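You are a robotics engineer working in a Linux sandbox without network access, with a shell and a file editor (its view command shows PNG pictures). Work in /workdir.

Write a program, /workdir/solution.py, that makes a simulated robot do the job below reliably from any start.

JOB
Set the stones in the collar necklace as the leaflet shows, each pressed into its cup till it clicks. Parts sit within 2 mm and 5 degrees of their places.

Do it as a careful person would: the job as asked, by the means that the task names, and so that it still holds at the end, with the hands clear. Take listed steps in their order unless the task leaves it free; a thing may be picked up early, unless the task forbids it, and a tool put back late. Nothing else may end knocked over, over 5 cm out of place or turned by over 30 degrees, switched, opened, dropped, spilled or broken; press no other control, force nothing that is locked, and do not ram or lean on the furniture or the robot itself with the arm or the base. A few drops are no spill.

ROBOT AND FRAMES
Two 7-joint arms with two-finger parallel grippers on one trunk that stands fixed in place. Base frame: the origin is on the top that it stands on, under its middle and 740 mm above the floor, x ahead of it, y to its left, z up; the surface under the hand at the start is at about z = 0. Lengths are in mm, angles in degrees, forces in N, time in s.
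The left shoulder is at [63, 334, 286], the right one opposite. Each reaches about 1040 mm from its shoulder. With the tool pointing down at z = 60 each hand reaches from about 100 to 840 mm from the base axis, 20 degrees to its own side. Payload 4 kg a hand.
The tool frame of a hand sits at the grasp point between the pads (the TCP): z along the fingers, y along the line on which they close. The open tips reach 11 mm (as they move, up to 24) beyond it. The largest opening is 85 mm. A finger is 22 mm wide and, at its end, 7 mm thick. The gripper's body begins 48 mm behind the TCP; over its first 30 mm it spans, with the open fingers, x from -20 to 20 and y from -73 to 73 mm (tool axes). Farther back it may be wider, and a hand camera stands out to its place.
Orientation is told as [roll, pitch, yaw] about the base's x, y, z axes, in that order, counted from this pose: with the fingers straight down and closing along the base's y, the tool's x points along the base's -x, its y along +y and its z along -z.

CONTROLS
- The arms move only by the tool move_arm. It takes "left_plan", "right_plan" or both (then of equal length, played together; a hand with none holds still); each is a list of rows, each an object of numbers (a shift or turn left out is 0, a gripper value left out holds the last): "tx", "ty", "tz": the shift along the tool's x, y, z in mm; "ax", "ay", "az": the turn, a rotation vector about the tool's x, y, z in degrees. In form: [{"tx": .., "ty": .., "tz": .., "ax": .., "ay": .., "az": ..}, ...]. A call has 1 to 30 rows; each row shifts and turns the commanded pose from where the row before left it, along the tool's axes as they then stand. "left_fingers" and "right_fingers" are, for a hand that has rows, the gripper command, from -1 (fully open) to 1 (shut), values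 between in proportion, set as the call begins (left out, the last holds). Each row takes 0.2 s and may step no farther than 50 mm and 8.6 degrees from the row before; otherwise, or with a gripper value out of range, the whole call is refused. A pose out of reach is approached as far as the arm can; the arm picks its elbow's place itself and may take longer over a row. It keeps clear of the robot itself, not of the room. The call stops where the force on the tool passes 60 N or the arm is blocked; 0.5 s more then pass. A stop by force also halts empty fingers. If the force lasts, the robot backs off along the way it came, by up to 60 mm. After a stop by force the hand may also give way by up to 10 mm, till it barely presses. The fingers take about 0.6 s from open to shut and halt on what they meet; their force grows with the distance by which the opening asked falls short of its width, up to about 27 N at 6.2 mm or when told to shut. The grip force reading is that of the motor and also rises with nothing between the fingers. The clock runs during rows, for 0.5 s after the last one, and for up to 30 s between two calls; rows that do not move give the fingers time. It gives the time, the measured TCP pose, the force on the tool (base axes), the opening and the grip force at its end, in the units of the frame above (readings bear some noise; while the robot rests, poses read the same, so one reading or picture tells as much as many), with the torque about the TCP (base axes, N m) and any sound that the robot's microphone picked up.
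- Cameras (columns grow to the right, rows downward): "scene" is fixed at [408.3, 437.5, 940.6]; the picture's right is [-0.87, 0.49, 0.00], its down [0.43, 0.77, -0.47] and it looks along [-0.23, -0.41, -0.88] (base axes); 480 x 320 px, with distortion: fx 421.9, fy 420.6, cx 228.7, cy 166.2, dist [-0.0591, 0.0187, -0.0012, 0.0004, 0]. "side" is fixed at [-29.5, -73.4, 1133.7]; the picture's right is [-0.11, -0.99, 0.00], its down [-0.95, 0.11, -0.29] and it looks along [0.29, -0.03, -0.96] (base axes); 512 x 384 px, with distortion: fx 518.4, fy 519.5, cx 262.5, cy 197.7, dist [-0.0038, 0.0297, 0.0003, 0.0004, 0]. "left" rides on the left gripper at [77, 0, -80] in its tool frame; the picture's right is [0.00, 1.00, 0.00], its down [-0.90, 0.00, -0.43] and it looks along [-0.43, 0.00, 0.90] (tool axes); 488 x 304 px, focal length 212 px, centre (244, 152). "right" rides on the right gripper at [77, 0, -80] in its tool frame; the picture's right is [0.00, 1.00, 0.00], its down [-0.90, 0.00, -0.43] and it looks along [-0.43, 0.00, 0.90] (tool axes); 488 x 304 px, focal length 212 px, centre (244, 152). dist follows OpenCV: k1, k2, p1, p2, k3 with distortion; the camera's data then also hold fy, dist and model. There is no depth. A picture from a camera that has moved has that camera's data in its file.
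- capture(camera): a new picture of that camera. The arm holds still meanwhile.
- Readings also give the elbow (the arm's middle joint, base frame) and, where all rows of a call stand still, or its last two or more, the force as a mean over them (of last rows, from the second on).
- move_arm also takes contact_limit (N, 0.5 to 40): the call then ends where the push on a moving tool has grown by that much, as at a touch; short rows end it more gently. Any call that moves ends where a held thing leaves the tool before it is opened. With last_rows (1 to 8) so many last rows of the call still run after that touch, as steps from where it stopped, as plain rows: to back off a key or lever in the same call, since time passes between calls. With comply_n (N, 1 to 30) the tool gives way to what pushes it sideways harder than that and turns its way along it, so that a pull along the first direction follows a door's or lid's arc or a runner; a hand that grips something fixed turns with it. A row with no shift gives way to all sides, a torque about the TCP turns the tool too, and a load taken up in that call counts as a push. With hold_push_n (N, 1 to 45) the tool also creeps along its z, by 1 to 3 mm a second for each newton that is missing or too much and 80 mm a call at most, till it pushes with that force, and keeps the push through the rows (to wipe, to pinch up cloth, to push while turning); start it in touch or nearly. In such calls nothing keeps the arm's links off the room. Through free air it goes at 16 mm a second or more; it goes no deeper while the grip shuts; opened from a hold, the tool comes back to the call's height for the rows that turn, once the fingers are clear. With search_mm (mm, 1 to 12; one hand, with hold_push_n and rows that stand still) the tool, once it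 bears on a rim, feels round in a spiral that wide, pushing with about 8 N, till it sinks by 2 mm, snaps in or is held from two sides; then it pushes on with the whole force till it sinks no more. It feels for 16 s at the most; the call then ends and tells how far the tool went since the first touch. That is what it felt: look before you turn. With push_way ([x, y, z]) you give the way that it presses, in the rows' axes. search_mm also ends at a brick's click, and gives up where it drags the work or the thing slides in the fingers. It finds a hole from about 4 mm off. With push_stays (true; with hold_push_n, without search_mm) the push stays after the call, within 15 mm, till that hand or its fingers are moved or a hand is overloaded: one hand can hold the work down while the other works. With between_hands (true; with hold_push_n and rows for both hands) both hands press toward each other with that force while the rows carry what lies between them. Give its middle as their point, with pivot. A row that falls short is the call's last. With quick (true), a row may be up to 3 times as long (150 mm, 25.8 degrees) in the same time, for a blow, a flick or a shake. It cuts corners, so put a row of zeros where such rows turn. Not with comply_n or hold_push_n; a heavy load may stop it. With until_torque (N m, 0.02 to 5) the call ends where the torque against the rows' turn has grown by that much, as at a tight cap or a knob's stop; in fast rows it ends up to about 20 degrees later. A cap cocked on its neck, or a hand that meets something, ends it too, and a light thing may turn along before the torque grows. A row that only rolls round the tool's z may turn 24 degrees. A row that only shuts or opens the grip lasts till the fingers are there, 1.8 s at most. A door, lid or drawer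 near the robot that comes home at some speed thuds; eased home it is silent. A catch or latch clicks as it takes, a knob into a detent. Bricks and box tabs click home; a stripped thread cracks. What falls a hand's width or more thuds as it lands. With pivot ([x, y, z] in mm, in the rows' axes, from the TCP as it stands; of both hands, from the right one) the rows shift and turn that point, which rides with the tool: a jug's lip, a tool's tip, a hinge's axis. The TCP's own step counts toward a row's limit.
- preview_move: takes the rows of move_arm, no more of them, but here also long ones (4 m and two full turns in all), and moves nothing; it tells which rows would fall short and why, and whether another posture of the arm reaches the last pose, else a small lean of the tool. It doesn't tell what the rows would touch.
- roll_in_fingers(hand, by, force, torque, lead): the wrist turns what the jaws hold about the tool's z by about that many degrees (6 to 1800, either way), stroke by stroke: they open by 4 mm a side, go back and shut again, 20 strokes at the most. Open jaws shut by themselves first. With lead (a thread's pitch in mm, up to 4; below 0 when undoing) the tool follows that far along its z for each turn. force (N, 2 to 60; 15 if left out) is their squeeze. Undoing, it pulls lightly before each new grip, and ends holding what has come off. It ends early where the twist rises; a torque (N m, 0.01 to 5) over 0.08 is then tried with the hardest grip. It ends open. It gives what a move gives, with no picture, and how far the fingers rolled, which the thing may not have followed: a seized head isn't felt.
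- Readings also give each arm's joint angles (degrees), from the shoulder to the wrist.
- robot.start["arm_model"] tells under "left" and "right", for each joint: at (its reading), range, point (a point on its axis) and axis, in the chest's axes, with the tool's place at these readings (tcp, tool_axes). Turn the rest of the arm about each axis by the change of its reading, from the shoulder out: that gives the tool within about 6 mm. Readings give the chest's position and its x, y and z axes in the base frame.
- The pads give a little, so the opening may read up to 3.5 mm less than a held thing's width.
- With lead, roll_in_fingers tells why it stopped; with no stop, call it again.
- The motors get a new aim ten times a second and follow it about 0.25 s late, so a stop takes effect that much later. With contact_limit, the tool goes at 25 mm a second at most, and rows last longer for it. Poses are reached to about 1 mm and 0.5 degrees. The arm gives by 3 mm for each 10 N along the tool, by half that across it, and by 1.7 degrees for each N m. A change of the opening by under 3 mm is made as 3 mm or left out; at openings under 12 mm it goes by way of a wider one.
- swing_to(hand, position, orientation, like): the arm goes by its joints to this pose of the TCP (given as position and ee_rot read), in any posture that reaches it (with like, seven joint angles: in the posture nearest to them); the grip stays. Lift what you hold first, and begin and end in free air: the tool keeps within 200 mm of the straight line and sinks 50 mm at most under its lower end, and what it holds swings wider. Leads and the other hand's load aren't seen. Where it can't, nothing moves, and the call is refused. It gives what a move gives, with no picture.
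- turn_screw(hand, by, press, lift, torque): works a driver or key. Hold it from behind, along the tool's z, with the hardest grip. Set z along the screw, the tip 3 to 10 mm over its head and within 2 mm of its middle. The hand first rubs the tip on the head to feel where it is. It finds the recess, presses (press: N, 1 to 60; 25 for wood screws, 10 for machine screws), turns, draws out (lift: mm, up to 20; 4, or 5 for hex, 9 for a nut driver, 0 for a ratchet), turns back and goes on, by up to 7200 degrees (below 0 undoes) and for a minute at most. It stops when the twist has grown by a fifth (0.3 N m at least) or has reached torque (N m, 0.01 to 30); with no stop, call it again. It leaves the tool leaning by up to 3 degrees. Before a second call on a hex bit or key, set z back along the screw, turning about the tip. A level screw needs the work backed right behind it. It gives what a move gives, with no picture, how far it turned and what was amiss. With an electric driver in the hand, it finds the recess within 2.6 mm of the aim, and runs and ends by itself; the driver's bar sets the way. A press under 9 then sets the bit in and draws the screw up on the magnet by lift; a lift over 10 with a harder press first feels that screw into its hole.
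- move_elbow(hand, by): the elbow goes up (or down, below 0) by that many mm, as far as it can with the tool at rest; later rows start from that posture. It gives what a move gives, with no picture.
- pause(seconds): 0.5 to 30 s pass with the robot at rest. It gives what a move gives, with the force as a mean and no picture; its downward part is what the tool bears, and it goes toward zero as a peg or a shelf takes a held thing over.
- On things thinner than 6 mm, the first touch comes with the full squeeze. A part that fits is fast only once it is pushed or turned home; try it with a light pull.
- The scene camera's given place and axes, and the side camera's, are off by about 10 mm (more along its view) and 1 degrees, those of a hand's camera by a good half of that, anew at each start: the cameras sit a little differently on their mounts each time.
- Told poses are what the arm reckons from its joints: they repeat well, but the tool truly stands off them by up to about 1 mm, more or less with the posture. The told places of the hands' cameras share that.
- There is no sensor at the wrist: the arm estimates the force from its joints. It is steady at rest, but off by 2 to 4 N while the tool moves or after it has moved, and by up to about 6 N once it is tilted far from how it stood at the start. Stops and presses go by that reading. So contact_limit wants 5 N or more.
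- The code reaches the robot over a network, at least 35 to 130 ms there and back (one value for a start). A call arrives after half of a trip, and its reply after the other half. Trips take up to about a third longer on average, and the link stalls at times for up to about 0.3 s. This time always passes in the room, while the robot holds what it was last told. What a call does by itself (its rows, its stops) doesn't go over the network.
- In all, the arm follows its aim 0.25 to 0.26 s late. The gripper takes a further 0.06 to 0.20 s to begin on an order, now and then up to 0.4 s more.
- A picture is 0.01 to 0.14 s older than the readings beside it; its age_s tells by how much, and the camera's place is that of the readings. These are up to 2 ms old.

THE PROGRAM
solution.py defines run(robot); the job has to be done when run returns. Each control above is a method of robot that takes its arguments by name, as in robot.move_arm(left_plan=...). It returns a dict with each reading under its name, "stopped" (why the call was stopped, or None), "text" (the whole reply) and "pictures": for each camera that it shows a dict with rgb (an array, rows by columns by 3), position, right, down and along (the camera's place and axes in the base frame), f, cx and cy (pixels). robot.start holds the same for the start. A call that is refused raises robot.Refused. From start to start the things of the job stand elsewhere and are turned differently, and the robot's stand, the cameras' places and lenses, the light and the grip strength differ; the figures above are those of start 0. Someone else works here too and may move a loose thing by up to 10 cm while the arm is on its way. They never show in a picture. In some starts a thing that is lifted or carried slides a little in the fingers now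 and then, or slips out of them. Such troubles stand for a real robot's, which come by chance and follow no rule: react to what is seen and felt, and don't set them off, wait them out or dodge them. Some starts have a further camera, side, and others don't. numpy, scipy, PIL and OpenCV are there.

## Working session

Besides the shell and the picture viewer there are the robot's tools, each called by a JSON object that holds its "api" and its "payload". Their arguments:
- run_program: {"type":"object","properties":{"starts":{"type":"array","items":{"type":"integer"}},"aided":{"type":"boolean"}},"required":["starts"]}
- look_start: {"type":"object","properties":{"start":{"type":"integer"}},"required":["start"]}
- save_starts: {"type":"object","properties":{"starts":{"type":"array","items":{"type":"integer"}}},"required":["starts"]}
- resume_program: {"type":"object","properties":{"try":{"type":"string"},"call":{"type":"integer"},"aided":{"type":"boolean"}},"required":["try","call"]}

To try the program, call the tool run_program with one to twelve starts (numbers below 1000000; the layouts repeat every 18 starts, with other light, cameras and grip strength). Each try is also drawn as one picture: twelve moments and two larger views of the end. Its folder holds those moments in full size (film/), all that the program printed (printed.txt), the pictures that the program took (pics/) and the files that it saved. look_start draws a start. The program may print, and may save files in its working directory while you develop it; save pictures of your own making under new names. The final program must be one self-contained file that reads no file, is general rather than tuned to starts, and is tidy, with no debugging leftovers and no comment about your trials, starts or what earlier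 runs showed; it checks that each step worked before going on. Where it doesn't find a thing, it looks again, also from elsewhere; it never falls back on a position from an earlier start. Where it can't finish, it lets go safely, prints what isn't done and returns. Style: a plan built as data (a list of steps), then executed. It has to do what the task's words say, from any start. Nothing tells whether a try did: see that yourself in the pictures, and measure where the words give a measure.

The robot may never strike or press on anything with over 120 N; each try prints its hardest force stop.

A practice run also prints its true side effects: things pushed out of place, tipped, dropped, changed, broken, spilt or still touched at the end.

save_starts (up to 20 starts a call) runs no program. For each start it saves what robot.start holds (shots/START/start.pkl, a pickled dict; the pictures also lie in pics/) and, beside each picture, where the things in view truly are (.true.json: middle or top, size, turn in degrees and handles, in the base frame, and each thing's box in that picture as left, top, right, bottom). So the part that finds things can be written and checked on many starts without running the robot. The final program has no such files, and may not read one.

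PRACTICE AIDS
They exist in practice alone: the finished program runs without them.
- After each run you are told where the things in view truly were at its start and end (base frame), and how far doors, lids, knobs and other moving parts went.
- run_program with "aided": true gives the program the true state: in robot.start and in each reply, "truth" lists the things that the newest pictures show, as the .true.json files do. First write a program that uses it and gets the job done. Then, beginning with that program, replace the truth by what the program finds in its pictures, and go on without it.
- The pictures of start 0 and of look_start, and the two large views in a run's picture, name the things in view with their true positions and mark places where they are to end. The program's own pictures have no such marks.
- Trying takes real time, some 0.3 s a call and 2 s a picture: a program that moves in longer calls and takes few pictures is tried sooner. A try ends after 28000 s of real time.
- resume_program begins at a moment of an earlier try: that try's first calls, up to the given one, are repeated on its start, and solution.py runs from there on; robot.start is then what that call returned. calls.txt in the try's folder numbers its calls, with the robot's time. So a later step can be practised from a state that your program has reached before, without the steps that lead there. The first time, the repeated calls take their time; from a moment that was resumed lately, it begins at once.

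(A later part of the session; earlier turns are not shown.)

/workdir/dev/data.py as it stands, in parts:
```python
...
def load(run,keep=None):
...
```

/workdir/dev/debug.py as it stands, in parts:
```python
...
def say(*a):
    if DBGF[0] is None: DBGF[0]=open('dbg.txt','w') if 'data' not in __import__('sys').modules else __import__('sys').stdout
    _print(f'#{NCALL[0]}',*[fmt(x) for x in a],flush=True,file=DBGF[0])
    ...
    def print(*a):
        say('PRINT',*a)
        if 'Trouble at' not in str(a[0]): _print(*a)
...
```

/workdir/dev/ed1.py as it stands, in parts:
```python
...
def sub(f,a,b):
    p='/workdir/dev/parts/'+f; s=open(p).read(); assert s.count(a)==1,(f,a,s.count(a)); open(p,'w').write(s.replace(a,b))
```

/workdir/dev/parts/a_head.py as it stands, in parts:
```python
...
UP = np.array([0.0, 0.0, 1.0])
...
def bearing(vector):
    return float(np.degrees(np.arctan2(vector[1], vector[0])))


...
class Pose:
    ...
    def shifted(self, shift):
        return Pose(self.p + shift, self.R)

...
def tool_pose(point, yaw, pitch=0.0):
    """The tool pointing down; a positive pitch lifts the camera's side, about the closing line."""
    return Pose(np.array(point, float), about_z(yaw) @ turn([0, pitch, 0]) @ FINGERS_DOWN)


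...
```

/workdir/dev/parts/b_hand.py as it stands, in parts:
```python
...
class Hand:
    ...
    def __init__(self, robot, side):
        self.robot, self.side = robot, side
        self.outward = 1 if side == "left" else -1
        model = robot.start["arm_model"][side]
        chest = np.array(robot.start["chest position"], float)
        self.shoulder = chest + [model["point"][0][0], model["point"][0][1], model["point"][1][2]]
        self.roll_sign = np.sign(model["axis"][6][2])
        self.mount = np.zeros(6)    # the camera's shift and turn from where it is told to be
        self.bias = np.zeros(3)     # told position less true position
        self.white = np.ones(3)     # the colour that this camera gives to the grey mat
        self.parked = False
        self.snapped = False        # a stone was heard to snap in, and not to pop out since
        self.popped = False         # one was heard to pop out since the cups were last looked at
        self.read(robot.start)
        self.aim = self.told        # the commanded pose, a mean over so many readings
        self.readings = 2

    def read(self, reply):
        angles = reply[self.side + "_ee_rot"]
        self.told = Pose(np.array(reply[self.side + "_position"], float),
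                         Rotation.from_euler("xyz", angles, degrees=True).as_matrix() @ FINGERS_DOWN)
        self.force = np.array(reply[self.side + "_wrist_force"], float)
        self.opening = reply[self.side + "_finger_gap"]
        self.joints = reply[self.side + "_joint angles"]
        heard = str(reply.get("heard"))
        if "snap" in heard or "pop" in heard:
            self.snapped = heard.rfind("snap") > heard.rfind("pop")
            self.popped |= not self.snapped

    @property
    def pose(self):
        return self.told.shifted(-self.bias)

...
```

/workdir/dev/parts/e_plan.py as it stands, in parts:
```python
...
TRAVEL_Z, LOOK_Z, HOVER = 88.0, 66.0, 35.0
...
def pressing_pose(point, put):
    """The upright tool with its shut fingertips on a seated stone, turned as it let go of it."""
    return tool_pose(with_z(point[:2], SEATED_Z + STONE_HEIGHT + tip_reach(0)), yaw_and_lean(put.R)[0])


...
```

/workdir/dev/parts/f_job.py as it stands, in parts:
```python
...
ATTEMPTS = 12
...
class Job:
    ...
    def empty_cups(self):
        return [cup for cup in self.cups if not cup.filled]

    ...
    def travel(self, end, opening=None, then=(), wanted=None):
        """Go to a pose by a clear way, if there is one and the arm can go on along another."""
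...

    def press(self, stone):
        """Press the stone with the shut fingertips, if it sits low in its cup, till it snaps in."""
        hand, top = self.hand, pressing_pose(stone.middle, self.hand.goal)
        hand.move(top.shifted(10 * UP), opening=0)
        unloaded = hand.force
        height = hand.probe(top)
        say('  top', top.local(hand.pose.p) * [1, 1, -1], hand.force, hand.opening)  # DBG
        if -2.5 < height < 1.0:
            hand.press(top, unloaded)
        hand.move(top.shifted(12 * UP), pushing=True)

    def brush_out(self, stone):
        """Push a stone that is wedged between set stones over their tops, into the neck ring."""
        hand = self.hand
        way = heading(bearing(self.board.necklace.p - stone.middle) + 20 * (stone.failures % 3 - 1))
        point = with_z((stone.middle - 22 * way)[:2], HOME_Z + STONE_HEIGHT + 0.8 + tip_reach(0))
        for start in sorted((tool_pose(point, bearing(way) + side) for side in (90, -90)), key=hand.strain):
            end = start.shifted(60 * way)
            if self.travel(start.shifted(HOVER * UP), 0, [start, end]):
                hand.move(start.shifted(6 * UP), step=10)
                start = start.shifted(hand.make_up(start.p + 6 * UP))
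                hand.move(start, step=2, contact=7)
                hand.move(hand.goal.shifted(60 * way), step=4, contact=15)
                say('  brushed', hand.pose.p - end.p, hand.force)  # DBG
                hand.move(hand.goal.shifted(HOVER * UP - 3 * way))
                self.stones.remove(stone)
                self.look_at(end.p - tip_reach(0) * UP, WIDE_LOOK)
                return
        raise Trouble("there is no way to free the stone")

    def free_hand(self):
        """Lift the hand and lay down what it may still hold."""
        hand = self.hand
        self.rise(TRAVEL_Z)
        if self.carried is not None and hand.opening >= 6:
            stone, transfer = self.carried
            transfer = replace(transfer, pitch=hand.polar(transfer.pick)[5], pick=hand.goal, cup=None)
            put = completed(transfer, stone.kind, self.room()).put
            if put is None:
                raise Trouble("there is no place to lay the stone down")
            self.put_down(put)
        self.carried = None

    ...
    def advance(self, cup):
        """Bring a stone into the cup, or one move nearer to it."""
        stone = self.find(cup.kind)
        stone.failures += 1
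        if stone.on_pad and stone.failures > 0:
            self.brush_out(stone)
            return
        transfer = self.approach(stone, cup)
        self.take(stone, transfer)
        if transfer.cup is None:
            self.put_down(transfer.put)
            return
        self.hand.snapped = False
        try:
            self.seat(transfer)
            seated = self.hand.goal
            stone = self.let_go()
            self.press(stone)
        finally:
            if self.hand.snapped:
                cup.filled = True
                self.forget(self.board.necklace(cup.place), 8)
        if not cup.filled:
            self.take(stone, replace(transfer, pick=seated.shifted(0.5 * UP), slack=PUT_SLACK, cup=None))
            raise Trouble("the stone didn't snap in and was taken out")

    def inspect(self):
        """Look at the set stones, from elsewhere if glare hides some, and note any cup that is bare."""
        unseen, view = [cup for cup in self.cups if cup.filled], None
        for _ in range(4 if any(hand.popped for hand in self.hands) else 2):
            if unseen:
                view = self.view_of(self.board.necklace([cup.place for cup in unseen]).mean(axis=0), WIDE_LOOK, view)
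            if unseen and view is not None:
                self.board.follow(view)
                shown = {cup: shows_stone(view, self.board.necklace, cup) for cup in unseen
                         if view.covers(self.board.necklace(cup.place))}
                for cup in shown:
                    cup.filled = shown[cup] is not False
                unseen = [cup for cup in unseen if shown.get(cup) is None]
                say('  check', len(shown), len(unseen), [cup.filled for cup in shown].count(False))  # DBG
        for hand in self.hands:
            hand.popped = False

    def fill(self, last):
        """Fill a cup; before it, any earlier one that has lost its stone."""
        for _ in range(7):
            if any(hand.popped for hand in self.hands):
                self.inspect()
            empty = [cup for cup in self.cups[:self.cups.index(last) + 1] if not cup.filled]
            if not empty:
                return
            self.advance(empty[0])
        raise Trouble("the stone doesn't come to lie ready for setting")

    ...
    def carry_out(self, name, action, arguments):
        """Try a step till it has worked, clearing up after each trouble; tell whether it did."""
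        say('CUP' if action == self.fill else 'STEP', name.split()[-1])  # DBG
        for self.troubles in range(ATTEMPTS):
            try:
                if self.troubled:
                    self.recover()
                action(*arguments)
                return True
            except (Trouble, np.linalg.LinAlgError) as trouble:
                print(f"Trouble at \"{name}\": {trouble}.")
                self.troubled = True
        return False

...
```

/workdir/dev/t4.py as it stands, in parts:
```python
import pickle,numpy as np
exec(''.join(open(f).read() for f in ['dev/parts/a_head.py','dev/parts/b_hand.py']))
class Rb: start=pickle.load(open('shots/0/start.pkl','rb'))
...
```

```bash
cd /workdir/dev; python - <<'E'
import re
p='parts/f_job.py'; s=open(p).read()
a=s.index('    def brush_out'); b=s.index('    def free_hand')
s=s[:a]+s[b:]
old='''        if stone.on_pad and stone.failures > 0:
            self.brush_out(stone)
            return
'''
assert old in s
s=s.replace(old,'')
open(p,'w').write(s)
E
diff -r parts parts_032; ls ../shots | head -50; ls ../shots/0 ../shots/0/pics; python - <<'E'
import json,glob
f=sorted(glob.glob('/workdir/shots/0/**/*scene*.true.json',recursive=True))[0]
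T=json.load(open(f))
print(type(T))
for t in (T if isinstance(T,list) else T['things']):
    if 'stone' not in t['name']: print(t)
E
```

```text
diff -r parts/f_job.py parts_032/f_job.py
202,203d201
<         elif stone.on_pad:
<             kinds = set(filter(self.lacks, kinds)) or kinds
285,286d282
<             if stone.on_pad:    # the necklace hides too much of it in a slanting view
<                 return transfer
306,307d301
<         if hand.opening < 6:
<             raise Trouble("the fingers shut on nothing")
311c305
<         if transfer.cup and not -2.0 < hand.opening - transfer.width < 1.6:
---
>         if hand.opening < 6 or (transfer.cup and not -2.0 < hand.opening - transfer.width < 1.6):
0
1
10
11
12
13
14
15
16
17
18
19
2
20
21
22
23
24
25
26
27
28
29
3
30
31
32
33
34
35
4
5
6
7
8
9
../shots/0:
pics
start.pkl

../shots/0/pics:
000_left.json
000_left.png
000_left.true.json
000_right.json
000_right.png
000_right.true.json
000_scene.json
000_scene.png
000_scene.true.json
000_side.json
000_side.png
000_side.true.json
<class 'dict'>
{'name': 'necklace leaflet', 'centre': [575.0, -53.0, 133.0], 'size': [420.0, 193.0, 265.0], 'yaw': -93.0, 'tilt': 0, 'foot_top_z': [0.0, 265.0], 'box': [-26, 102, 140, 326]}
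```

```bash
cd /workdir/dev; python - <<'E'
import json,glob,numpy as np
for s in range(18):
    names={}
    for f in sorted(glob.glob(f'/workdir/shots/{s}/pics/*.true.json')):
        T=json.load(open(f))
        if s==0 and 'scene' in f: print(T.keys(), [ (k, v if k!='things' else len(v)) for k,v in T.items()])
        for t in T['things']:
            if 'stone' not in t['name']: names[t['name']]=t
    print(s,[(k,v['centre'],v['yaw'],v['size']) for k,v in names.items()])
E
ls ../runs/027_start103; cat ../runs/027_start103/printed.txt | tail -30
```

```text
dict_keys(['time_s', 'things']) [('time_s', 0.0), ('things', 16)]
0 [('necklace leaflet', [575.0, -53.0, 133.0], -93.0, [420.0, 193.0, 265.0])]
1 [('necklace leaflet', [601.0, -122.0, 133.0], -89.0, [420.0, 193.0, 265.0])]
2 [('necklace leaflet', [619.0, -113.0, 133.0], -92.0, [420.0, 193.0, 265.0])]
3 [('necklace leaflet', [610.0, -122.0, 133.0], -91.0, [420.0, 193.0, 265.0])]
4 [('necklace leaflet', [616.0, -119.0, 133.0], -86.0, [420.0, 193.0, 265.0])]
5 [('necklace leaflet', [570.0, -7.0, 133.0], -87.0, [420.0, 193.0, 265.0])]
calls.txt
film
film.png
pics
printed.txt
solution.py
Trouble at "step 3, set round": stopped in row 15 (left hand): the held thing left the tool; the commanded pose is now the measured one.
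Trouble at "step 3, set round": no loose round stone was found.
Trouble at "step 3, set round": stopped in row 29 (left hand): the arm was blocked; the commanded pose is now the measured one.
Trouble at "step 3, set round": no loose round stone was found.
Trouble at "step 3, set round": no loose round stone was found.
Trouble at "step 3, set round": no loose round stone was found.
Trouble at "step 3, set round": no loose round stone was found.
Trouble at "step 3, set round": no loose round stone was found.
Trouble at "step 3, set round": no loose round stone was found.
Trouble at "step 3, set round": no loose round stone was found.
Trouble at "step 3, set round": no loose round stone was found.
Trouble at "step 3, set round": no loose round stone was found.
Not done: step 3, set round; step 3, check; step 4, set oval; step 4, set oval; step 4, set oval; step 4, set oval; step 4, check; step 5, set square; step 5, set square; step 5, check; step 6, set teardrop; step 6, set hexagon; step 6, check.Traceback (most recent call last):
  File "<stdin>", line 9, in <module>
KeyError: 'yaw'
```

```bash
cd /workdir/dev; python - <<'E'
import json,glob,numpy as np,pickle,os
out={}
for d in sorted(glob.glob('/workdir/runs/*/log.pkl')):
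    s=int(d.split('start')[1].split('/')[0])%18
    if s in out: continue
    try: L=pickle.load(open(d,'rb'))
    except Exception as e: continue
    if not isinstance(L,dict) or not L.get('hands'): continue
    h=L['hands']['left']
    if len(h)<4: continue
    out[s]=(h[2],h[3])
for s in sorted(out):
    p,R=out[s]
    leaf=None
    for f in sorted(glob.glob(f'/workdir/shots/{s}/pics/*.true.json')):
        for t in json.load(open(f))['things']:
            if 'leaflet' in t['name']: leaf=t
    if leaf is None: print(s,None); continue
    c=np.array(leaf['centre'])
    print(s,p[:2].round(),round(np.degrees(np.arctan2(R[1,0],R[0,0])),1),c,leaf.get('yaw'),leaf.get('size'),((c-p)@R).round(1))
E
```

```text
0 [ 351. -118.] 179.9 [575. -53. 133.] -93.0 [420.0, 193.0, 265.0] [-223.5  -65.3  133. ]
1 [ 402. -119.] 179.7 [ 601. -122.  133.] -89.0 [420.0, 193.0, 265.0] [-199.     2.5  133. ]
2 [ 402. -118.] -179.5 [ 619. -113.  133.] -92.0 [420.0, 193.0, 265.0] [-216.7   -2.6  133. ]
3 [ 400. -116.] -179.2 [ 610. -122.  133.] -91.0 [420.0, 193.0, 265.0] [-209.4    8.5  133. ]
4 [ 403. -116.] -179.4 [ 616. -119.  133.] -86.0 [420.0, 193.0, 265.0] [-213.3    4.8  133. ]
5 [ 352. -118.] -179.9 [570.  -7. 133.] -87.0 [420.0, 193.0, 265.0] [-218.2 -111.   133. ]
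6 None
7 [ 402. -118.] 180.0 [615. -96. 133.] -90.0 [420.0, 193.0, 265.0] [-212.6  -21.9  133. ]
8 None
9 [ 402. -118.] 180.0 [ 610. -208.  133.] -87.0 [420.0, 193.0, 265.0] [-207.7   89.9  133. ]
10 None
11 None
12 [ 352. -117.] 179.9 [563. -99. 133.] -93.0 [420.0, 193.0, 265.0] [-210.8  -18.6  133. ]
13 [ 402. -119.] 179.0 [ 623. -127.  133.] -87.0 [420.0, 193.0, 265.0] [-220.9    4.1  133. ]
14 [ 402. -118.] 179.9 [ 615. -132.  133.] -92.0 [420.0, 193.0, 265.0] [-212.9   14.1  133. ]
15 None
16 None
17 [ 402. -117.] -179.8 [ 607. -160.  133.] -89.0 [420.0, 193.0, 265.0] [-204.4   43.6  133. ]
```

View /workdir/runs/027_start103/film.png

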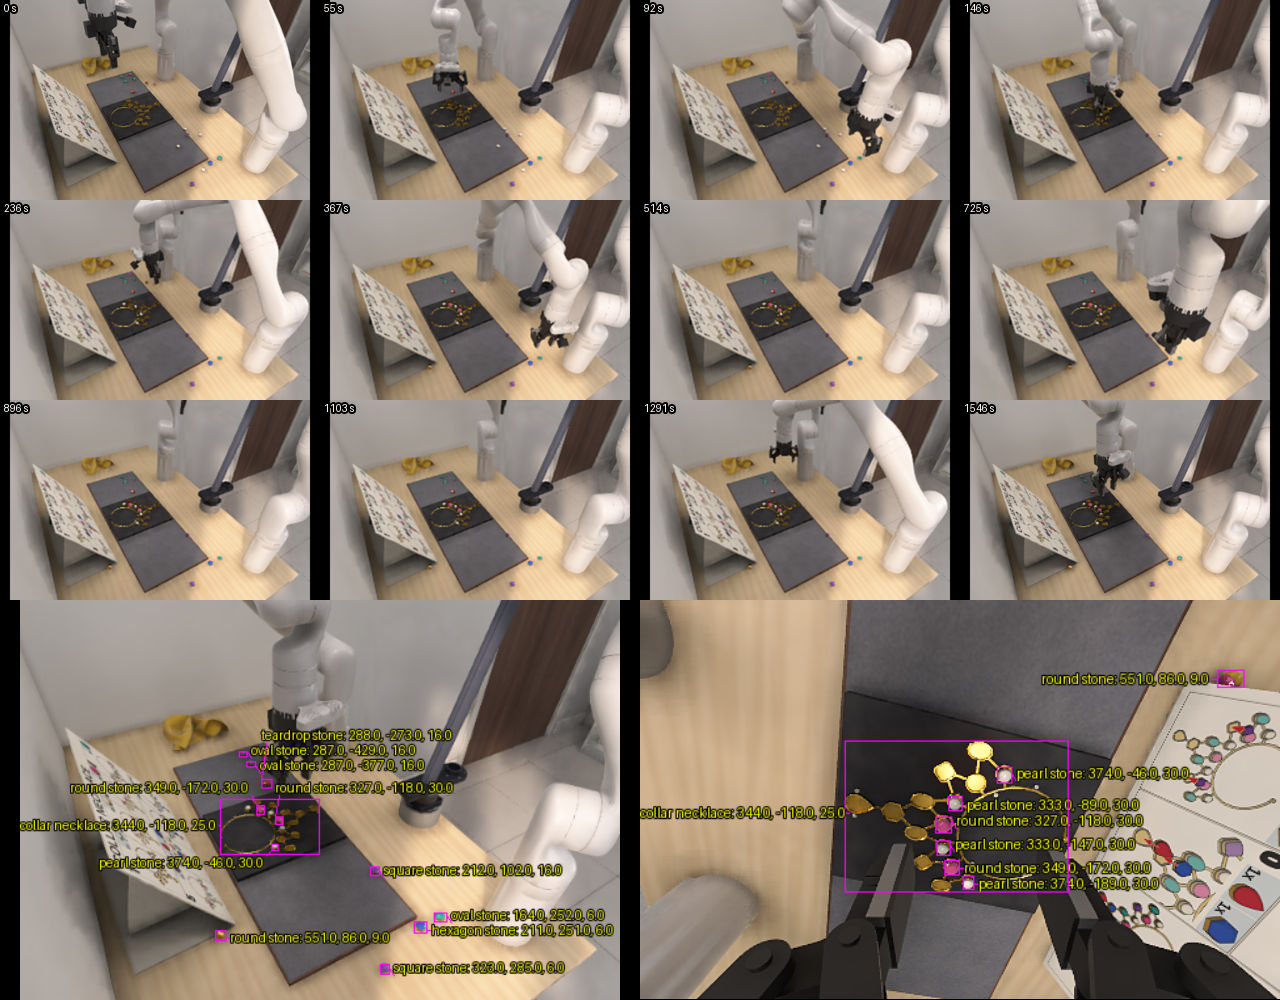

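```bash
cd /workdir/dev; python - <<'E'
from ed1 import sub
sub('b_hand.py','''        self.popped = False         # one was heard to pop out since the cups were last looked at
''','''        self.pops = []              # where stones were heard to come loose since the cups were looked at
''')
sub('b_hand.py','''            self.popped |= not self.snapped
''','''            self.pops += [] if self.snapped else [self.pose.p]
''')
sub('f_job.py','''    def press(self, stone):
        """Press the stone with the shut fingertips, if it sits low in its cup, till it snaps in."""
        hand, top = self.hand, pressing_pose(stone.middle, self.hand.goal)
''','''    def press(self, point):
        """Press a stone with the shut fingertips, if it sits low in its cup, till it snaps in."""
        hand, top = self.hand, pressing_pose(point, self.hand.goal)
''')
sub('f_job.py','''    def free_hand(self):
''','''    def press_again(self, place):
        """Press the set stones near a place where one has come loose, till that one snaps in."""
        hand, points = self.hand, [self.board.necklace(cup.place) for cup in self.cups if cup.filled]
        hand.snapped = False
        for point in sorted(points, key=lambda point: np.linalg.norm(point - place))[:4]:
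            top = pressing_pose(point, tool_pose(point, bearing(point - hand.shoulder) + 180))
            if not hand.snapped and self.travel(top.shifted(HOVER * UP), 0, [top]):
                say('  press again', point)  # DBG
                self.press(point)

    def free_hand(self):
''')
sub('f_job.py','''            self.press(stone)
''','''            self.press(stone.middle)
''')
sub('f_job.py','''        """Look at the set stones, from elsewhere if glare hides some, and note any cup that is bare."""
        unseen, view = [cup for cup in self.cups if cup.filled], None
        for _ in range(4 if any(hand.popped for hand in self.hands) else 2):
''','''        """Look at the set stones, from elsewhere if glare hides some, and note any cup that is bare."""
        pops, empty = [place for hand in self.hands for place in hand.pops], len(self.empty_cups())
        unseen, view = [cup for cup in self.cups if cup.filled], None
        for _ in range(4 if pops else 2):
''')
sub('f_job.py','''        for hand in self.hands:
            hand.popped = False
''','''        for place in pops[len(self.empty_cups()) - empty:]:
            self.press_again(place)
        for hand in self.hands:
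            hand.pops = []
''')
sub('f_job.py','''            if any(hand.popped for hand in self.hands):
''','''            if any(hand.pops for hand in self.hands):
''')
sub('f_job.py','''        for self.troubles in range(ATTEMPTS):
            try:
''','''        for attempt in range(ATTEMPTS):
            self.troubles = attempt
            try:
''')
E
grep -n "popped\|pops" parts/*.py resume.py; grep -h "HEARD" ../runs/029*/dbg.txt ../runs/03*/dbg.txt | sed 's/^#[0-9]* *//' | sort | uniq -c | sort -rn | head; ./build.sh dev/drop.py
```

```text
parts/b_hand.py:109:        self.pops = []              # where stones were heard to come loose since the cups were looked at
parts/b_hand.py:124:            self.pops += [] if self.snapped else [self.pose.p]
parts/f_job.py:451:        pops, empty = [place for hand in self.hands for place in hand.pops], len(self.empty_cups())
parts/f_job.py:453:        for _ in range(4 if pops else 2):
parts/f_job.py:464:        for place in pops[len(self.empty_cups()) - empty:]:
parts/f_job.py:467:            hand.pops = []
parts/f_job.py:472:            if any(hand.pops for hand in self.hands):
      3 HEARD pop
      2 HEARD thud
1993 solution.py
```

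{"api": "run_program", "payload": {"starts": [110,111,112,113,114,115,116,117,118,119,120,121], "aided": true}}

```text
start 110: the program ran to its end; ended at 1170 s after 888 calls; force stops 0; side effects: none; picture: runs/034_start110/film.png
truly, at the start (base frame, mm): pearl stone middle [225.0, 227.0, 16.0], turned 72.0 degrees; round stone middle [218.0, -300.0, 16.0], turned 168.0 degrees; pearl stone middle [178.0, 277.0, 6.0], turned 28.0 degrees; round stone middle [106.0, -249.0, 6.0], turned 176.0 degrees; pearl stone middle [180.0, 244.0, 6.0], turned -81.0 degrees; round stone middle [233.0, -429.0, 16.0], turned -31.0 degrees; pearl stone middle [136.0, 35.0, 6.0], turned 51.0 degrees; oval stone middle [306.0, 275.0, 6.0], turned 143.0 degrees; square stone middle [179.0, 122.0, 6.0], turned 42.0 degrees; oval stone middle [287.0, -377.0, 16.0], turned -124.0 degrees; oval stone middle [287.0, -429.0, 16.0], turned -131.0 degrees; square stone middle [156.0, 106.0, 6.0], turned 81.0 degrees; oval stone middle [233.0, -377.0, 16.0], turned -145.0 degrees; hexagon stone middle [274.0, 210.0, 16.0], turned -117.0 degrees; teardrop stone middle [288.0, -273.0, 16.0], turned -88.0 degrees; collar necklace middle [344.0, -118.0, 25.0], turned -90.0 degrees
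truly, at the end (base frame, mm): pearl stone middle [333.0, -89.0, 30.0], turned 41.0 degrees; round stone middle [349.0, -64.0, 30.0], turned -150.0 degrees; pearl stone middle [374.0, -47.0, 30.0], turned 0.0 degrees; round stone middle [328.0, -119.0, 30.0], turned 29.0 degrees; pearl stone middle [374.0, -190.0, 30.0], turned -110.0 degrees; round stone middle [350.0, -173.0, 30.0], turned 0.0 degrees; pearl stone middle [333.0, -148.0, 30.0], turned -5.0 degrees; oval stone middle [344.0, -31.0, 30.0], turned 90.0 degrees; square stone middle [316.0, -60.0, 30.0], turned 180.0 degrees; oval stone middle [301.0, -139.0, 30.0], turned -90.0 degrees; oval stone middle [344.0, -206.0, 30.0], turned -90.0 degrees; square stone middle [316.0, -177.0, 30.0], turned 0.0 degrees; oval stone middle [301.0, -98.0, 30.0], turned 91.0 degrees; hexagon stone middle [272.0, -119.0, 30.0], turned -150.0 degrees; teardrop stone middle [235.0, -119.0, 30.0], turned -90.0 degrees; collar necklace middle [344.0, -119.0, 25.0], turned -90.0 degrees
All stones are set.

start 111: the program ran to its end; ended at 1045 s after 851 calls; force stops 0; side effects: none; picture: runs/034_start111/film.png
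truly, at the start (base frame, mm): pearl stone middle [234.0, 262.0, 6.0], turned 155.0 degrees; round stone middle [246.0, -301.0, 16.0], turned 7.0 degrees; pearl stone middle [171.0, 210.0, 6.0], turned 91.0 degrees; round stone middle [168.0, -256.0, 6.0], turned 117.0 degrees; pearl stone middle [175.0, -5.0, 6.0], turned -173.0 degrees; round stone middle [233.0, -429.0, 16.0], turned -31.0 degrees; pearl stone middle [259.0, 219.0, 16.0], turned 171.0 degrees; oval stone middle [244.0, 146.0, 16.0], turned -107.0 degrees; square stone middle [136.0, 75.0, 6.0], turned -105.0 degrees; oval stone middle [287.0, -377.0, 16.0], turned -124.0 degrees; oval stone middle [287.0, -429.0, 16.0], turned -131.0 degrees; square stone middle [162.0, 147.0, 6.0], turned 137.0 degrees; oval stone middle [233.0, -377.0, 16.0], turned -145.0 degrees; hexagon stone middle [250.0, 73.0, 16.0], turned -60.0 degrees; teardrop stone middle [288.0, -273.0, 16.0], turned -88.0 degrees; necklace leaflet middle [610.0, -122.0, 133.0], turned -91.0 degrees
truly, at the end (base frame, mm): pearl stone middle [373.0, -46.0, 30.0], turned 173.0 degrees; round stone middle [327.0, -117.0, 30.0], turned -29.0 degrees; pearl stone middle [373.0, -189.0, 30.0], turned 34.0 degrees; round stone middle [349.0, -172.0, 30.0], turned -60.0 degrees; pearl stone middle [332.0, -147.0, 30.0], turned 154.0 degrees; round stone middle [349.0, -63.0, 30.0], turned -61.0 degrees; pearl stone middle [333.0, -88.0, 30.0], turned 165.0 degrees; oval stone middle [300.0, -138.0, 30.0], turned -89.0 degrees; square stone middle [315.0, -176.0, 30.0], turned 180.0 degrees; oval stone middle [344.0, -30.0, 30.0], turned -90.0 degrees; oval stone middle [300.0, -97.0, 30.0], turned -89.0 degrees; square stone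 middle [315.0, -59.0, 30.0], turned -179.0 degrees; oval stone middle [343.0, -205.0, 30.0], turned 89.0 degrees; hexagon stone middle [271.0, -117.0, 30.0], turned -90.0 degrees; teardrop stone middle [235.0, -117.0, 30.0], turned -90.0 degrees; collar necklace middle [343.0, -117.0, 25.0], turned -90.0 degrees
All stones are set.

start 112: the program ran to its end; ended at 1116 s after 874 calls; force stops 0; side effects: none; picture: runs/034_start112/film.png
truly, at the start (base frame, mm): pearl stone middle [226.0, 17.0, 16.0], turned -129.0 degrees; round stone middle [94.0, -232.0, 6.0], turned 128.0 degrees; pearl stone middle [190.0, 89.0, 7.0], turned 95.0 degrees; round stone middle [136.0, -268.0, 6.0], turned -137.0 degrees; pearl stone middle [144.0, 31.0, 6.0], turned 85.0 degrees; round stone middle [233.0, -429.0, 16.0], turned -31.0 degrees; pearl stone middle [248.0, 274.0, 6.0], turned 81.0 degrees; oval stone middle [158.0, -7.0, 6.0], turned 8.0 degrees; square stone middle [337.0, 231.0, 16.0], turned 139.0 degrees; oval stone middle [287.0, -377.0, 16.0], turned -124.0 degrees; oval stone middle [287.0, -429.0, 16.0], turned -131.0 degrees; square stone middle [228.0, 203.0, 16.0], turned 106.0 degrees; oval stone middle [233.0, -377.0, 16.0], turned -145.0 degrees; hexagon stone middle [337.0, 144.0, 16.0], turned 23.0 degrees; teardrop stone middle [288.0, -273.0, 16.0], turned -88.0 degrees; necklace leaflet middle [616.0, -119.0, 133.0], turned -86.0 degrees
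truly, at the end (base frame, mm): pearl stone middle [334.0, -147.0, 30.0], turned -175.0 degrees; round stone middle [350.0, -172.0, 30.0], turned 60.0 degrees; pearl stone middle [375.0, -47.0, 30.0], turned 139.0 degrees; round stone middle [328.0, -118.0, 30.0], turned -60.0 degrees; pearl stone middle [334.0, -89.0, 30.0], turned 57.0 degrees; round stone middle [350.0, -64.0, 30.0], turned -90.0 degrees; pearl stone middle [375.0, -189.0, 30.0], turned 10.0 degrees; oval stone middle [345.0, -30.0, 30.0], turned -90.0 degrees; square stone middle [317.0, -176.0, 30.0], turned 90.0 degrees; oval stone middle [301.0, -139.0, 30.0], turned -90.0 degrees; oval stone middle [345.0, -206.0, 30.0], turned -90.0 degrees; square stone middle [317.0, -60.0, 30.0], turned -90.0 degrees; oval stone middle [301.0, -98.0, 30.0], turned -91.0 degrees; hexagon stone middle [272.0, -118.0, 30.0], turned -30.0 degrees; teardrop stone middle [236.0, -118.0, 30.0], turned -90.0 degrees; collar necklace middle [345.0, -118.0, 25.0], turned -90.0 degrees
All stones are set.

start 113: the program ran to its end; ended at 1111 s after 806 calls; force stops 0; side effects: none; picture: runs/034_start113/film.png
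truly, at the start (base frame, mm): pearl stone middle [179.0, 272.0, 6.0], turned 133.0 degrees; round stone middle [47.0, -245.0, 6.0], turned 92.0 degrees; pearl stone middle [217.0, 204.0, 16.0], turned -177.0 degrees; round stone middle [88.0, -232.0, 6.0], turned 140.0 degrees; pearl stone middle [139.0, 40.0, 6.0], turned 167.0 degrees; round stone middle [183.0, -429.0, 16.0], turned -31.0 degrees; pearl stone middle [252.0, 240.0, 6.0], turned -141.0 degrees; oval stone middle [89.0, 52.0, 6.0], turned 3.0 degrees; square stone middle [87.0, 123.0, 6.0], turned 118.0 degrees; oval stone middle [237.0, -377.0, 16.0], turned -124.0 degrees; oval stone middle [237.0, -429.0, 16.0], turned -131.0 degrees; square stone middle [144.0, 223.0, 6.0], turned 15.0 degrees; oval stone middle [183.0, -377.0, 16.0], turned -145.0 degrees; hexagon stone middle [200.0, 19.0, 16.0], turned -144.0 degrees; teardrop stone middle [238.0, -273.0, 16.0], turned -88.0 degrees; necklace leaflet middle [570.0, -7.0, 133.0], turned -87.0 degrees
truly, at the end (base frame, mm): pearl stone middle [324.0, -48.0, 30.0], turned 80.0 degrees; round stone middle [300.0, -173.0, 30.0], turned 91.0 degrees; pearl stone middle [325.0, -190.0, 30.0], turned 150.0 degrees; round stone middle [278.0, -119.0, 30.0], turned 0.0 degrees; pearl stone middle [284.0, -90.0, 30.0], turned 141.0 degrees; round stone middle [300.0, -65.0, 30.0], turned -60.0 degrees; pearl stone middle [284.0, -148.0, 30.0], turned -175.0 degrees; oval stone middle [251.0, -140.0, 30.0], turned -90.0 degrees; square stone middle [267.0, -178.0, 30.0], turned 91.0 degrees; oval stone middle [251.0, -99.0, 30.0], turned -90.0 degrees; oval stone middle [295.0, -32.0, 30.0], turned -93.0 degrees; square stone middle [266.0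, -61.0, 30.0], turned 1.0 degrees; oval stone middle [295.0, -207.0, 30.0], turned -88.0 degrees; hexagon stone middle [222.0, -119.0, 30.0], turned -90.0 degrees; teardrop stone middle [186.0, -119.0, 30.0], turned -89.0 degrees; collar necklace middle [295.0, -119.0, 25.0], turned -90.0 degrees
All stones are set.

start 114: the program ran to its end; ended at 1420 s after 1015 calls; force stops 0; side effects: none; picture: runs/034_start114/film.png
truly, at the start (base frame, mm): pearl stone middle [221.0, 181.0, 16.0], turned -176.0 degrees; round stone middle [153.0, -303.0, 6.0], turned -63.0 degrees; pearl stone middle [139.0, 107.0, 6.0], turned 87.0 degrees; round stone middle [127.0, -255.0, 6.0], turned -45.0 degrees; pearl stone middle [298.0, 258.0, 6.0], turned -146.0 degrees; round stone middle [233.0, -429.0, 16.0], turned -31.0 degrees; pearl stone middle [170.0, 156.0, 6.0], turned -35.0 degrees; oval stone middle [157.0, 21.0, 6.0], turned 165.0 degrees; square stone middle [136.0, 258.0, 6.0], turned -152.0 degrees; oval stone middle [287.0, -377.0, 16.0], turned -124.0 degrees; oval stone middle [287.0, -429.0, 16.0], turned -131.0 degrees; square stone middle [149.0, 70.0, 6.0], turned -50.0 degrees; oval stone middle [233.0, -377.0, 16.0], turned -145.0 degrees; hexagon stone middle [196.0, 226.0, 11.0], turned 86.0 degrees; teardrop stone middle [288.0, -273.0, 16.0], turned -88.0 degrees; necklace leaflet middle [614.0, -151.0, 133.0], turned -89.0 degrees
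truly, at the end (base frame, mm): pearl stone middle [377.0, -190.0, 30.0], turned 93.0 degrees; round stone middle [331.0, -119.0, 30.0], turned -151.0 degrees; pearl stone middle [337.0, -148.0, 30.0], turned 29.0 degrees; round stone middle [353.0, -173.0, 30.0], turned -120.0 degrees; pearl stone middle [337.0, -90.0, 30.0], turned -164.0 degrees; round stone middle [353.0, -65.0, 30.0], turned -91.0 degrees; pearl stone middle [377.0, -48.0, 30.0], turned 147.0 degrees; oval stone middle [304.0, -99.0, 30.0], turned 90.0 degrees; square stone middle [319.0, -61.0, 30.0], turned 180.0 degrees; oval stone middle [304.0, -140.0, 30.0], turned -90.0 degrees; oval stone middle [348.0, -31.0, 30.0], turned 90.0 degrees; square stone middle [319.0, -177.0, 30.0], turned -91.0 degrees; oval stone middle [348.0, -207.0, 30.0], turned 91.0 degrees; hexagon stone middle [275.0, -119.0, 30.0], turned -150.0 degrees; teardrop stone middle [239.0, -119.0, 30.0], turned -90.0 degrees; collar necklace middle [348.0, -119.0, 25.0], turned -90.0 degrees
All stones are set.

start 115: the program ran to its end; ended at 987 s after 750 calls; force stops 0; side effects: none; picture: runs/034_start115/film.png
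truly, at the start (base frame, mm): pearl stone middle [169.0, 83.0, 6.0], turned -156.0 degrees; round stone middle [166.0, -264.0, 6.0], turned -128.0 degrees; pearl stone middle [137.0, 119.0, 6.0], turned 14.0 degrees; round stone middle [258.0, -317.0, 16.0], turned 90.0 degrees; pearl stone middle [186.0, 164.0, 6.0], turned 173.0 degrees; round stone middle [233.0, -429.0, 16.0], turned -31.0 degrees; pearl stone middle [192.0, 298.0, 6.0], turned -114.0 degrees; oval stone middle [271.0, 228.0, 16.0], turned 34.0 degrees; square stone middle [324.0, 142.0, 16.0], turned 42.0 degrees; oval stone middle [287.0, -377.0, 16.0], turned -124.0 degrees; oval stone middle [287.0, -429.0, 16.0], turned -131.0 degrees; square stone middle [248.0, 181.0, 16.0], turned -7.0 degrees; oval stone middle [233.0, -377.0, 16.0], turned -145.0 degrees; hexagon stone middle [325.0, 216.0, 16.0], turned 94.0 degrees; teardrop stone middle [288.0, -273.0, 16.0], turned -88.0 degrees; necklace leaflet middle [615.0, -96.0, 133.0], turned -90.0 degrees
truly, at the end (base frame, mm): pearl stone middle [374.0, -47.0, 30.0], turned 151.0 degrees; round stone middle [349.0, -64.0, 30.0], turned -121.0 degrees; pearl stone middle [333.0, -89.0, 30.0], turned -17.0 degrees; round stone middle [328.0, -119.0, 30.0], turned 93.0 degrees; pearl stone middle [333.0, -148.0, 30.0], turned 129.0 degrees; round stone middle [350.0, -173.0, 30.0], turned 0.0 degrees; pearl stone middle [374.0, -190.0, 30.0], turned -173.0 degrees; oval stone middle [344.0, -206.0, 30.0], turned 90.0 degrees; square stone middle [316.0, -177.0, 30.0], turned 0.0 degrees; oval stone middle [301.0, -139.0, 30.0], turned 91.0 degrees; oval stone middle [344.0, -31.0, 30.0], turned 89.0 degrees; square stone middle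 [316.0, -60.0, 30.0], turned 0.0 degrees; oval stone middle [301.0, -98.0, 30.0], turned -90.0 degrees; hexagon stone middle [272.0, -119.0, 30.0], turned 30.0 degrees; teardrop stone middle [235.0, -119.0, 30.0], turned -89.0 degrees; collar necklace middle [344.0, -119.0, 25.0], turned -90.0 degrees
All stones are set.

start 116: the program ran to its end; ended at 1222 s after 865 calls; force stops 0; side effects: none; picture: runs/034_start116/film.png
truly, at the start (base frame, mm): pearl stone middle [196.0, 271.0, 7.0], turned -9.0 degrees; round stone middle [169.0, -321.0, 6.0], turned -174.0 degrees; pearl stone middle [334.0, 129.0, 16.0], turned 168.0 degrees; round stone middle [88.0, -247.0, 6.0], turned 78.0 degrees; pearl stone middle [258.0, 273.0, 6.0], turned 33.0 degrees; round stone middle [233.0, -429.0, 16.0], turned -31.0 degrees; pearl stone middle [151.0, 238.0, 6.0], turned 11.0 degrees; oval stone middle [278.0, 229.0, 16.0], turned 35.0 degrees; square stone middle [277.0, 21.0, 16.0], turned -130.0 degrees; oval stone middle [287.0, -377.0, 16.0], turned -124.0 degrees; oval stone middle [287.0, -429.0, 16.0], turned -131.0 degrees; square stone middle [159.0, 96.0, 6.0], turned 167.0 degrees; oval stone middle [233.0, -377.0, 16.0], turned -145.0 degrees; hexagon stone middle [222.0, 283.0, 6.0], turned 9.0 degrees; teardrop stone middle [288.0, -273.0, 16.0], turned -88.0 degrees; polishing cloth middle [368.0, -625.0, 18.0], its own corners [[276.0, -570.0, 11.0], [274.0, -638.0, 8.0], [445.0, -659.0, 1.0], [460.0, -559.0, 2.0]], 27% lying open
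truly, at the end (base frame, mm): pearl stone middle [373.0, -47.0, 30.0], turned -150.0 degrees; round stone middle [349.0, -173.0, 30.0], turned 120.0 degrees; pearl stone middle [332.0, -148.0, 30.0], turned 120.0 degrees; round stone middle [327.0, -118.0, 30.0], turned -60.0 degrees; pearl stone middle [373.0, -190.0, 30.0], turned -29.0 degrees; round stone middle [349.0, -64.0, 30.0], turned 0.0 degrees; pearl stone middle [332.0, -89.0, 30.0], turned -19.0 degrees; oval stone middle [300.0, -98.0, 30.0], turned 91.0 degrees; square stone middle [315.0, -177.0, 30.0], turned -179.0 degrees; oval stone middle [300.0, -139.0, 30.0], turned -88.0 degrees; oval stone middle [343.0, -206.0, 30.0], turned -90.0 degrees; square stone middle [315.0, -60.0, 30.0], turned -180.0 degrees; oval stone middle [343.0, -31.0, 30.0], turned -91.0 degrees; hexagon stone middle [271.0, -118.0, 30.0], turned -90.0 degrees; teardrop stone middle [235.0, -118.0, 30.0], turned -91.0 degrees; collar necklace middle [343.0, -118.0, 25.0], turned -90.0 degrees
All stones are set.

start 117: the program ran to its end; ended at 1280 s after 965 calls; force stops 0; side effects: none; picture: runs/034_start117/film.png
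truly, at the start (base frame, mm): pearl stone middle [236.0, 25.0, 16.0], turned -166.0 degrees; round stone middle [126.0, -289.0, 6.0], turned -53.0 degrees; pearl stone middle [268.0, 53.0, 16.0], turned -176.0 degrees; round stone middle [261.0, -336.0, 16.0], turned -154.0 degrees; pearl stone middle [141.0, 251.0, 6.0], turned 53.0 degrees; round stone middle [233.0, -429.0, 16.0], turned -31.0 degrees; pearl stone middle [303.0, 198.0, 16.0], turned -83.0 degrees; oval stone middle [160.0, 124.0, 6.0], turned -101.0 degrees; square stone middle [234.0, 202.0, 16.0], turned -106.0 degrees; oval stone middle [287.0, -377.0, 16.0], turned -124.0 degrees; oval stone middle [287.0, -429.0, 16.0], turned -131.0 degrees; square stone middle [279.0, 297.0, 6.0], turned 131.0 degrees; oval stone middle [233.0, -377.0, 16.0], turned -145.0 degrees; hexagon stone middle [216.0, 103.0, 16.0], turned 101.0 degrees; teardrop stone middle [288.0, -273.0, 16.0], turned -88.0 degrees; polishing cloth middle [368.0, -625.0, 18.0], its own corners [[276.0, -570.0, 11.0], [274.0, -638.0, 8.0], [445.0, -659.0, 1.0], [460.0, -559.0, 2.0]], 27% lying open
truly, at the end (base frame, mm): pearl stone middle [334.0, -145.0, 30.0], turned 153.0 degrees; round stone middle [350.0, -62.0, 30.0], turned 150.0 degrees; pearl stone middle [334.0, -87.0, 30.0], turned 152.0 degrees; round stone middle [328.0, -116.0, 30.0], turned -151.0 degrees; pearl stone middle [375.0, -45.0, 30.0], turned 44.0 degrees; round stone middle [350.0, -170.0, 30.0], turned -1.0 degrees; pearl stone middle [374.0, -187.0, 30.0], turned -126.0 degrees; oval stone middle [345.0, -204.0, 30.0], turned -90.0 degrees; square stone middle [316.0, -174.0, 30.0], turned -91.0 degrees; oval stone middle [301.0, -95.0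, 30.0], turned -90.0 degrees; oval stone middle [301.0, -136.0, 30.0], turned -88.0 degrees; square stone middle [317.0, -58.0, 30.0], turned -180.0 degrees; oval stone middle [345.0, -28.0, 30.0], turned -90.0 degrees; hexagon stone middle [272.0, -116.0, 30.0], turned 90.0 degrees; teardrop stone middle [236.0, -116.0, 30.0], turned -90.0 degrees; collar necklace middle [345.0, -116.0, 25.0], turned -90.0 degrees
All stones are set.

start 118: the program ran to its end; ended at 1382 s after 982 calls; force stops 0; side effects: none; picture: runs/034_start118/film.png
truly, at the start (base frame, mm): pearl stone middle [293.0, 268.0, 6.0], turned 139.0 degrees; round stone middle [81.0, -256.0, 6.0], turned -146.0 degrees; pearl stone middle [151.0, 242.0, 6.0], turned 8.0 degrees; round stone middle [157.0, -333.0, 6.0], turned -114.0 degrees; pearl stone middle [269.0, 229.0, 16.0], turned 35.0 degrees; round stone middle [233.0, -429.0, 16.0], turned -31.0 degrees; pearl stone middle [169.0, 72.0, 7.0], turned -85.0 degrees; oval stone middle [135.0, 63.0, 6.0], turned 19.0 degrees; square stone middle [193.0, 272.0, 6.0], turned -4.0 degrees; oval stone middle [287.0, -377.0, 16.0], turned -124.0 degrees; oval stone middle [287.0, -429.0, 16.0], turned -131.0 degrees; square stone middle [324.0, 186.0, 16.0], turned -86.0 degrees; oval stone middle [233.0, -377.0, 16.0], turned -145.0 degrees; hexagon stone middle [160.0, 149.0, 6.0], turned 30.0 degrees; teardrop stone middle [288.0, -273.0, 16.0], turned -88.0 degrees; necklace leaflet middle [631.0, -12.0, 133.0], turned -89.0 degrees
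truly, at the end (base frame, mm): pearl stone middle [377.0, -189.0, 30.0], turned 38.0 degrees; round stone middle [353.0, -172.0, 30.0], turned -89.0 degrees; pearl stone middle [377.0, -47.0, 30.0], turned -119.0 degrees; round stone middle [331.0, -118.0, 30.0], turned 120.0 degrees; pearl stone middle [336.0, -147.0, 30.0], turned 3.0 degrees; round stone middle [352.0, -64.0, 30.0], turned 60.0 degrees; pearl stone middle [336.0, -89.0, 30.0], turned -35.0 degrees; oval stone middle [347.0, -30.0, 30.0], turned 91.0 degrees; square stone middle [319.0, -60.0, 30.0], turned -90.0 degrees; oval stone middle [304.0, -98.0, 30.0], turned -92.0 degrees; oval stone middle [347.0, -206.0, 30.0], turned -91.0 degrees; square stone middle [319.0, -176.0, 30.0], turned -89.0 degrees; oval stone middle [304.0, -139.0, 30.0], turned 91.0 degrees; hexagon stone middle [275.0, -118.0, 30.0], turned -30.0 degrees; teardrop stone middle [238.0, -118.0, 30.0], turned -90.0 degrees; collar necklace middle [347.0, -118.0, 25.0], turned -90.0 degrees
All stones are set.

start 119: the program ran to its end; ended at 1221 s after 923 calls; force stops 0; side effects: none; picture: runs/034_start119/film.png
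truly, at the start (base frame, mm): pearl stone middle [133.0, 149.0, 6.0], turned 89.0 degrees; round stone middle [278.0, -324.0, 16.0], turned 67.0 degrees; pearl stone middle [152.0, -10.0, 6.0], turned 154.0 degrees; round stone middle [150.0, -281.0, 6.0], turned -49.0 degrees; pearl stone middle [246.0, 56.0, 16.0], turned 25.0 degrees; round stone middle [233.0, -429.0, 16.0], turned -31.0 degrees; pearl stone middle [156.0, 33.0, 6.0], turned 129.0 degrees; oval stone middle [171.0, 164.0, 6.0], turned 31.0 degrees; square stone middle [163.0, 273.0, 6.0], turned -61.0 degrees; oval stone middle [287.0, -377.0, 16.0], turned -124.0 degrees; oval stone middle [287.0, -429.0, 16.0], turned -131.0 degrees; square stone middle [167.0, 84.0, 6.0], turned -53.0 degrees; oval stone middle [233.0, -377.0, 16.0], turned -145.0 degrees; hexagon stone middle [266.0, 256.0, 6.0], turned -13.0 degrees; teardrop stone middle [288.0, -273.0, 16.0], turned -88.0 degrees; polishing cloth middle [368.0, -625.0, 18.0], its own corners [[276.0, -570.0, 11.0], [274.0, -638.0, 8.0], [445.0, -659.0, 1.0], [460.0, -559.0, 2.0]], 27% lying open
truly, at the end (base frame, mm): pearl stone middle [376.0, -46.0, 30.0], turned -12.0 degrees; round stone middle [329.0, -118.0, 30.0], turned 89.0 degrees; pearl stone middle [335.0, -147.0, 30.0], turned 112.0 degrees; round stone middle [351.0, -64.0, 30.0], turned -120.0 degrees; pearl stone middle [335.0, -88.0, 30.0], turned -1.0 degrees; round stone middle [351.0, -172.0, 30.0], turned 0.0 degrees; pearl stone middle [375.0, -189.0, 30.0], turned 86.0 degrees; oval stone middle [302.0, -97.0, 30.0], turned -91.0 degrees; square stone middle [318.0, -59.0, 30.0], turned -91.0 degrees; oval stone middle [302.0, -138.0, 30.0], turned -90.0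 degrees; oval stone middle [346.0, -205.0, 30.0], turned -89.0 degrees; square stone middle [317.0, -176.0, 30.0], turned -90.0 degrees; oval stone middle [346.0, -30.0, 30.0], turned -91.0 degrees; hexagon stone middle [273.0, -118.0, 30.0], turned -90.0 degrees; teardrop stone middle [237.0, -118.0, 30.0], turned -90.0 degrees; collar necklace middle [346.0, -118.0, 25.0], turned -90.0 degrees
All stones are set.

start 120: the program ran to its end; ended at 1283 s after 934 calls; force stops 0; side effects: none; picture: runs/034_start120/film.png
truly, at the start (base frame, mm): pearl stone middle [196.0, 274.0, 6.0], turned -10.0 degrees; round stone middle [183.0, -325.0, 16.0], turned -119.0 degrees; pearl stone middle [245.0, 276.0, 6.0], turned 121.0 degrees; round stone middle [117.0, -233.0, 6.0], turned 0.0 degrees; pearl stone middle [260.0, 129.0, 16.0], turned 52.0 degrees; round stone middle [183.0, -429.0, 16.0], turned -31.0 degrees; pearl stone middle [143.0, 291.0, 6.0], turned -58.0 degrees; oval stone middle [220.0, 29.0, 16.0], turned 51.0 degrees; square stone middle [186.0, 230.0, 16.0], turned 103.0 degrees; oval stone middle [237.0, -377.0, 16.0], turned -124.0 degrees; oval stone middle [237.0, -429.0, 16.0], turned -131.0 degrees; square stone middle [121.0, 69.0, 6.0], turned 106.0 degrees; oval stone middle [183.0, -377.0, 16.0], turned -145.0 degrees; hexagon stone middle [112.0, 21.0, 6.0], turned -143.0 degrees; teardrop stone middle [238.0, -273.0, 16.0], turned -88.0 degrees; necklace leaflet middle [563.0, -99.0, 133.0], turned -93.0 degrees
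truly, at the end (base frame, mm): pearl stone middle [324.0, -188.0, 30.0], turned -58.0 degrees; round stone middle [300.0, -171.0, 30.0], turned -118.0 degrees; pearl stone middle [284.0, -88.0, 30.0], turned 9.0 degrees; round stone middle [278.0, -117.0, 30.0], turned -180.0 degrees; pearl stone middle [284.0, -146.0, 30.0], turned 146.0 degrees; round stone middle [300.0, -63.0, 30.0], turned -59.0 degrees; pearl stone middle [324.0, -46.0, 30.0], turned -92.0 degrees; oval stone middle [251.0, -138.0, 30.0], turned 92.0 degrees; square stone middle [266.0, -59.0, 30.0], turned -180.0 degrees; oval stone middle [251.0, -97.0, 30.0], turned -90.0 degrees; oval stone middle [295.0, -29.0, 30.0], turned 88.0 degrees; square stone middle [266.0, -175.0, 30.0], turned 0.0 degrees; oval stone middle [295.0, -205.0, 30.0], turned -90.0 degrees; hexagon stone middle [222.0, -117.0, 30.0], turned 91.0 degrees; teardrop stone middle [186.0, -117.0, 30.0], turned -90.0 degrees; collar necklace middle [295.0, -117.0, 25.0], turned -90.0 degrees
All stones are set.

start 121: the program ran to its end; ended at 1222 s after 933 calls; force stops 0; side effects: none; picture: runs/034_start121/film.png
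truly, at the start (base frame, mm): pearl stone middle [253.0, 260.0, 6.0], turned 5.0 degrees; round stone middle [179.0, -322.0, 6.0], turned -140.0 degrees; pearl stone middle [280.0, 132.0, 16.0], turned 52.0 degrees; round stone middle [147.0, -291.0, 6.0], turned -22.0 degrees; pearl stone middle [194.0, 64.0, 6.0], turned -176.0 degrees; round stone middle [233.0, -429.0, 16.0], turned -31.0 degrees; pearl stone middle [157.0, 121.0, 6.0], turned -129.0 degrees; oval stone middle [164.0, 252.0, 6.0], turned -124.0 degrees; square stone middle [212.0, 102.0, 16.0], turned 164.0 degrees; oval stone middle [287.0, -377.0, 16.0], turned -124.0 degrees; oval stone middle [287.0, -429.0, 16.0], turned -131.0 degrees; square stone middle [323.0, 285.0, 6.0], turned 108.0 degrees; oval stone middle [233.0, -377.0, 16.0], turned -145.0 degrees; hexagon stone middle [211.0, 251.0, 6.0], turned -84.0 degrees; teardrop stone middle [288.0, -273.0, 16.0], turned -88.0 degrees; polishing cloth middle [368.0, -625.0, 18.0], its own corners [[276.0, -570.0, 11.0], [274.0, -638.0, 8.0], [445.0, -659.0, 1.0], [460.0, -559.0, 2.0]], 27% lying open
truly, at the end (base frame, mm): pearl stone middle [374.0, -190.0, 30.0], turned -39.0 degrees; round stone middle [328.0, -118.0, 30.0], turned 30.0 degrees; pearl stone middle [333.0, -89.0, 30.0], turned 37.0 degrees; round stone middle [350.0, -173.0, 30.0], turned 1.0 degrees; pearl stone middle [333.0, -148.0, 30.0], turned 160.0 degrees; round stone middle [350.0, -64.0, 30.0], turned -60.0 degrees; pearl stone middle [374.0, -47.0, 30.0], turned 58.0 degrees; oval stone middle [344.0, -31.0, 30.0], turned -92.0 degrees; square stone middle [316.0, -177.0, 30.0], turned 180.0 degrees; oval stone middle [301.0, -139.0, 30.0], turned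 -89.0 degrees; oval stone middle [344.0, -206.0, 30.0], turned -89.0 degrees; square stone middle [316.0, -60.0, 30.0], turned 90.0 degrees; oval stone middle [301.0, -98.0, 30.0], turned -90.0 degrees; hexagon stone middle [272.0, -118.0, 30.0], turned 30.0 degrees; teardrop stone middle [236.0, -118.0, 30.0], turned -91.0 degrees; collar necklace middle [344.0, -118.0, 25.0], turned -90.0 degrees
All stones are set.
```

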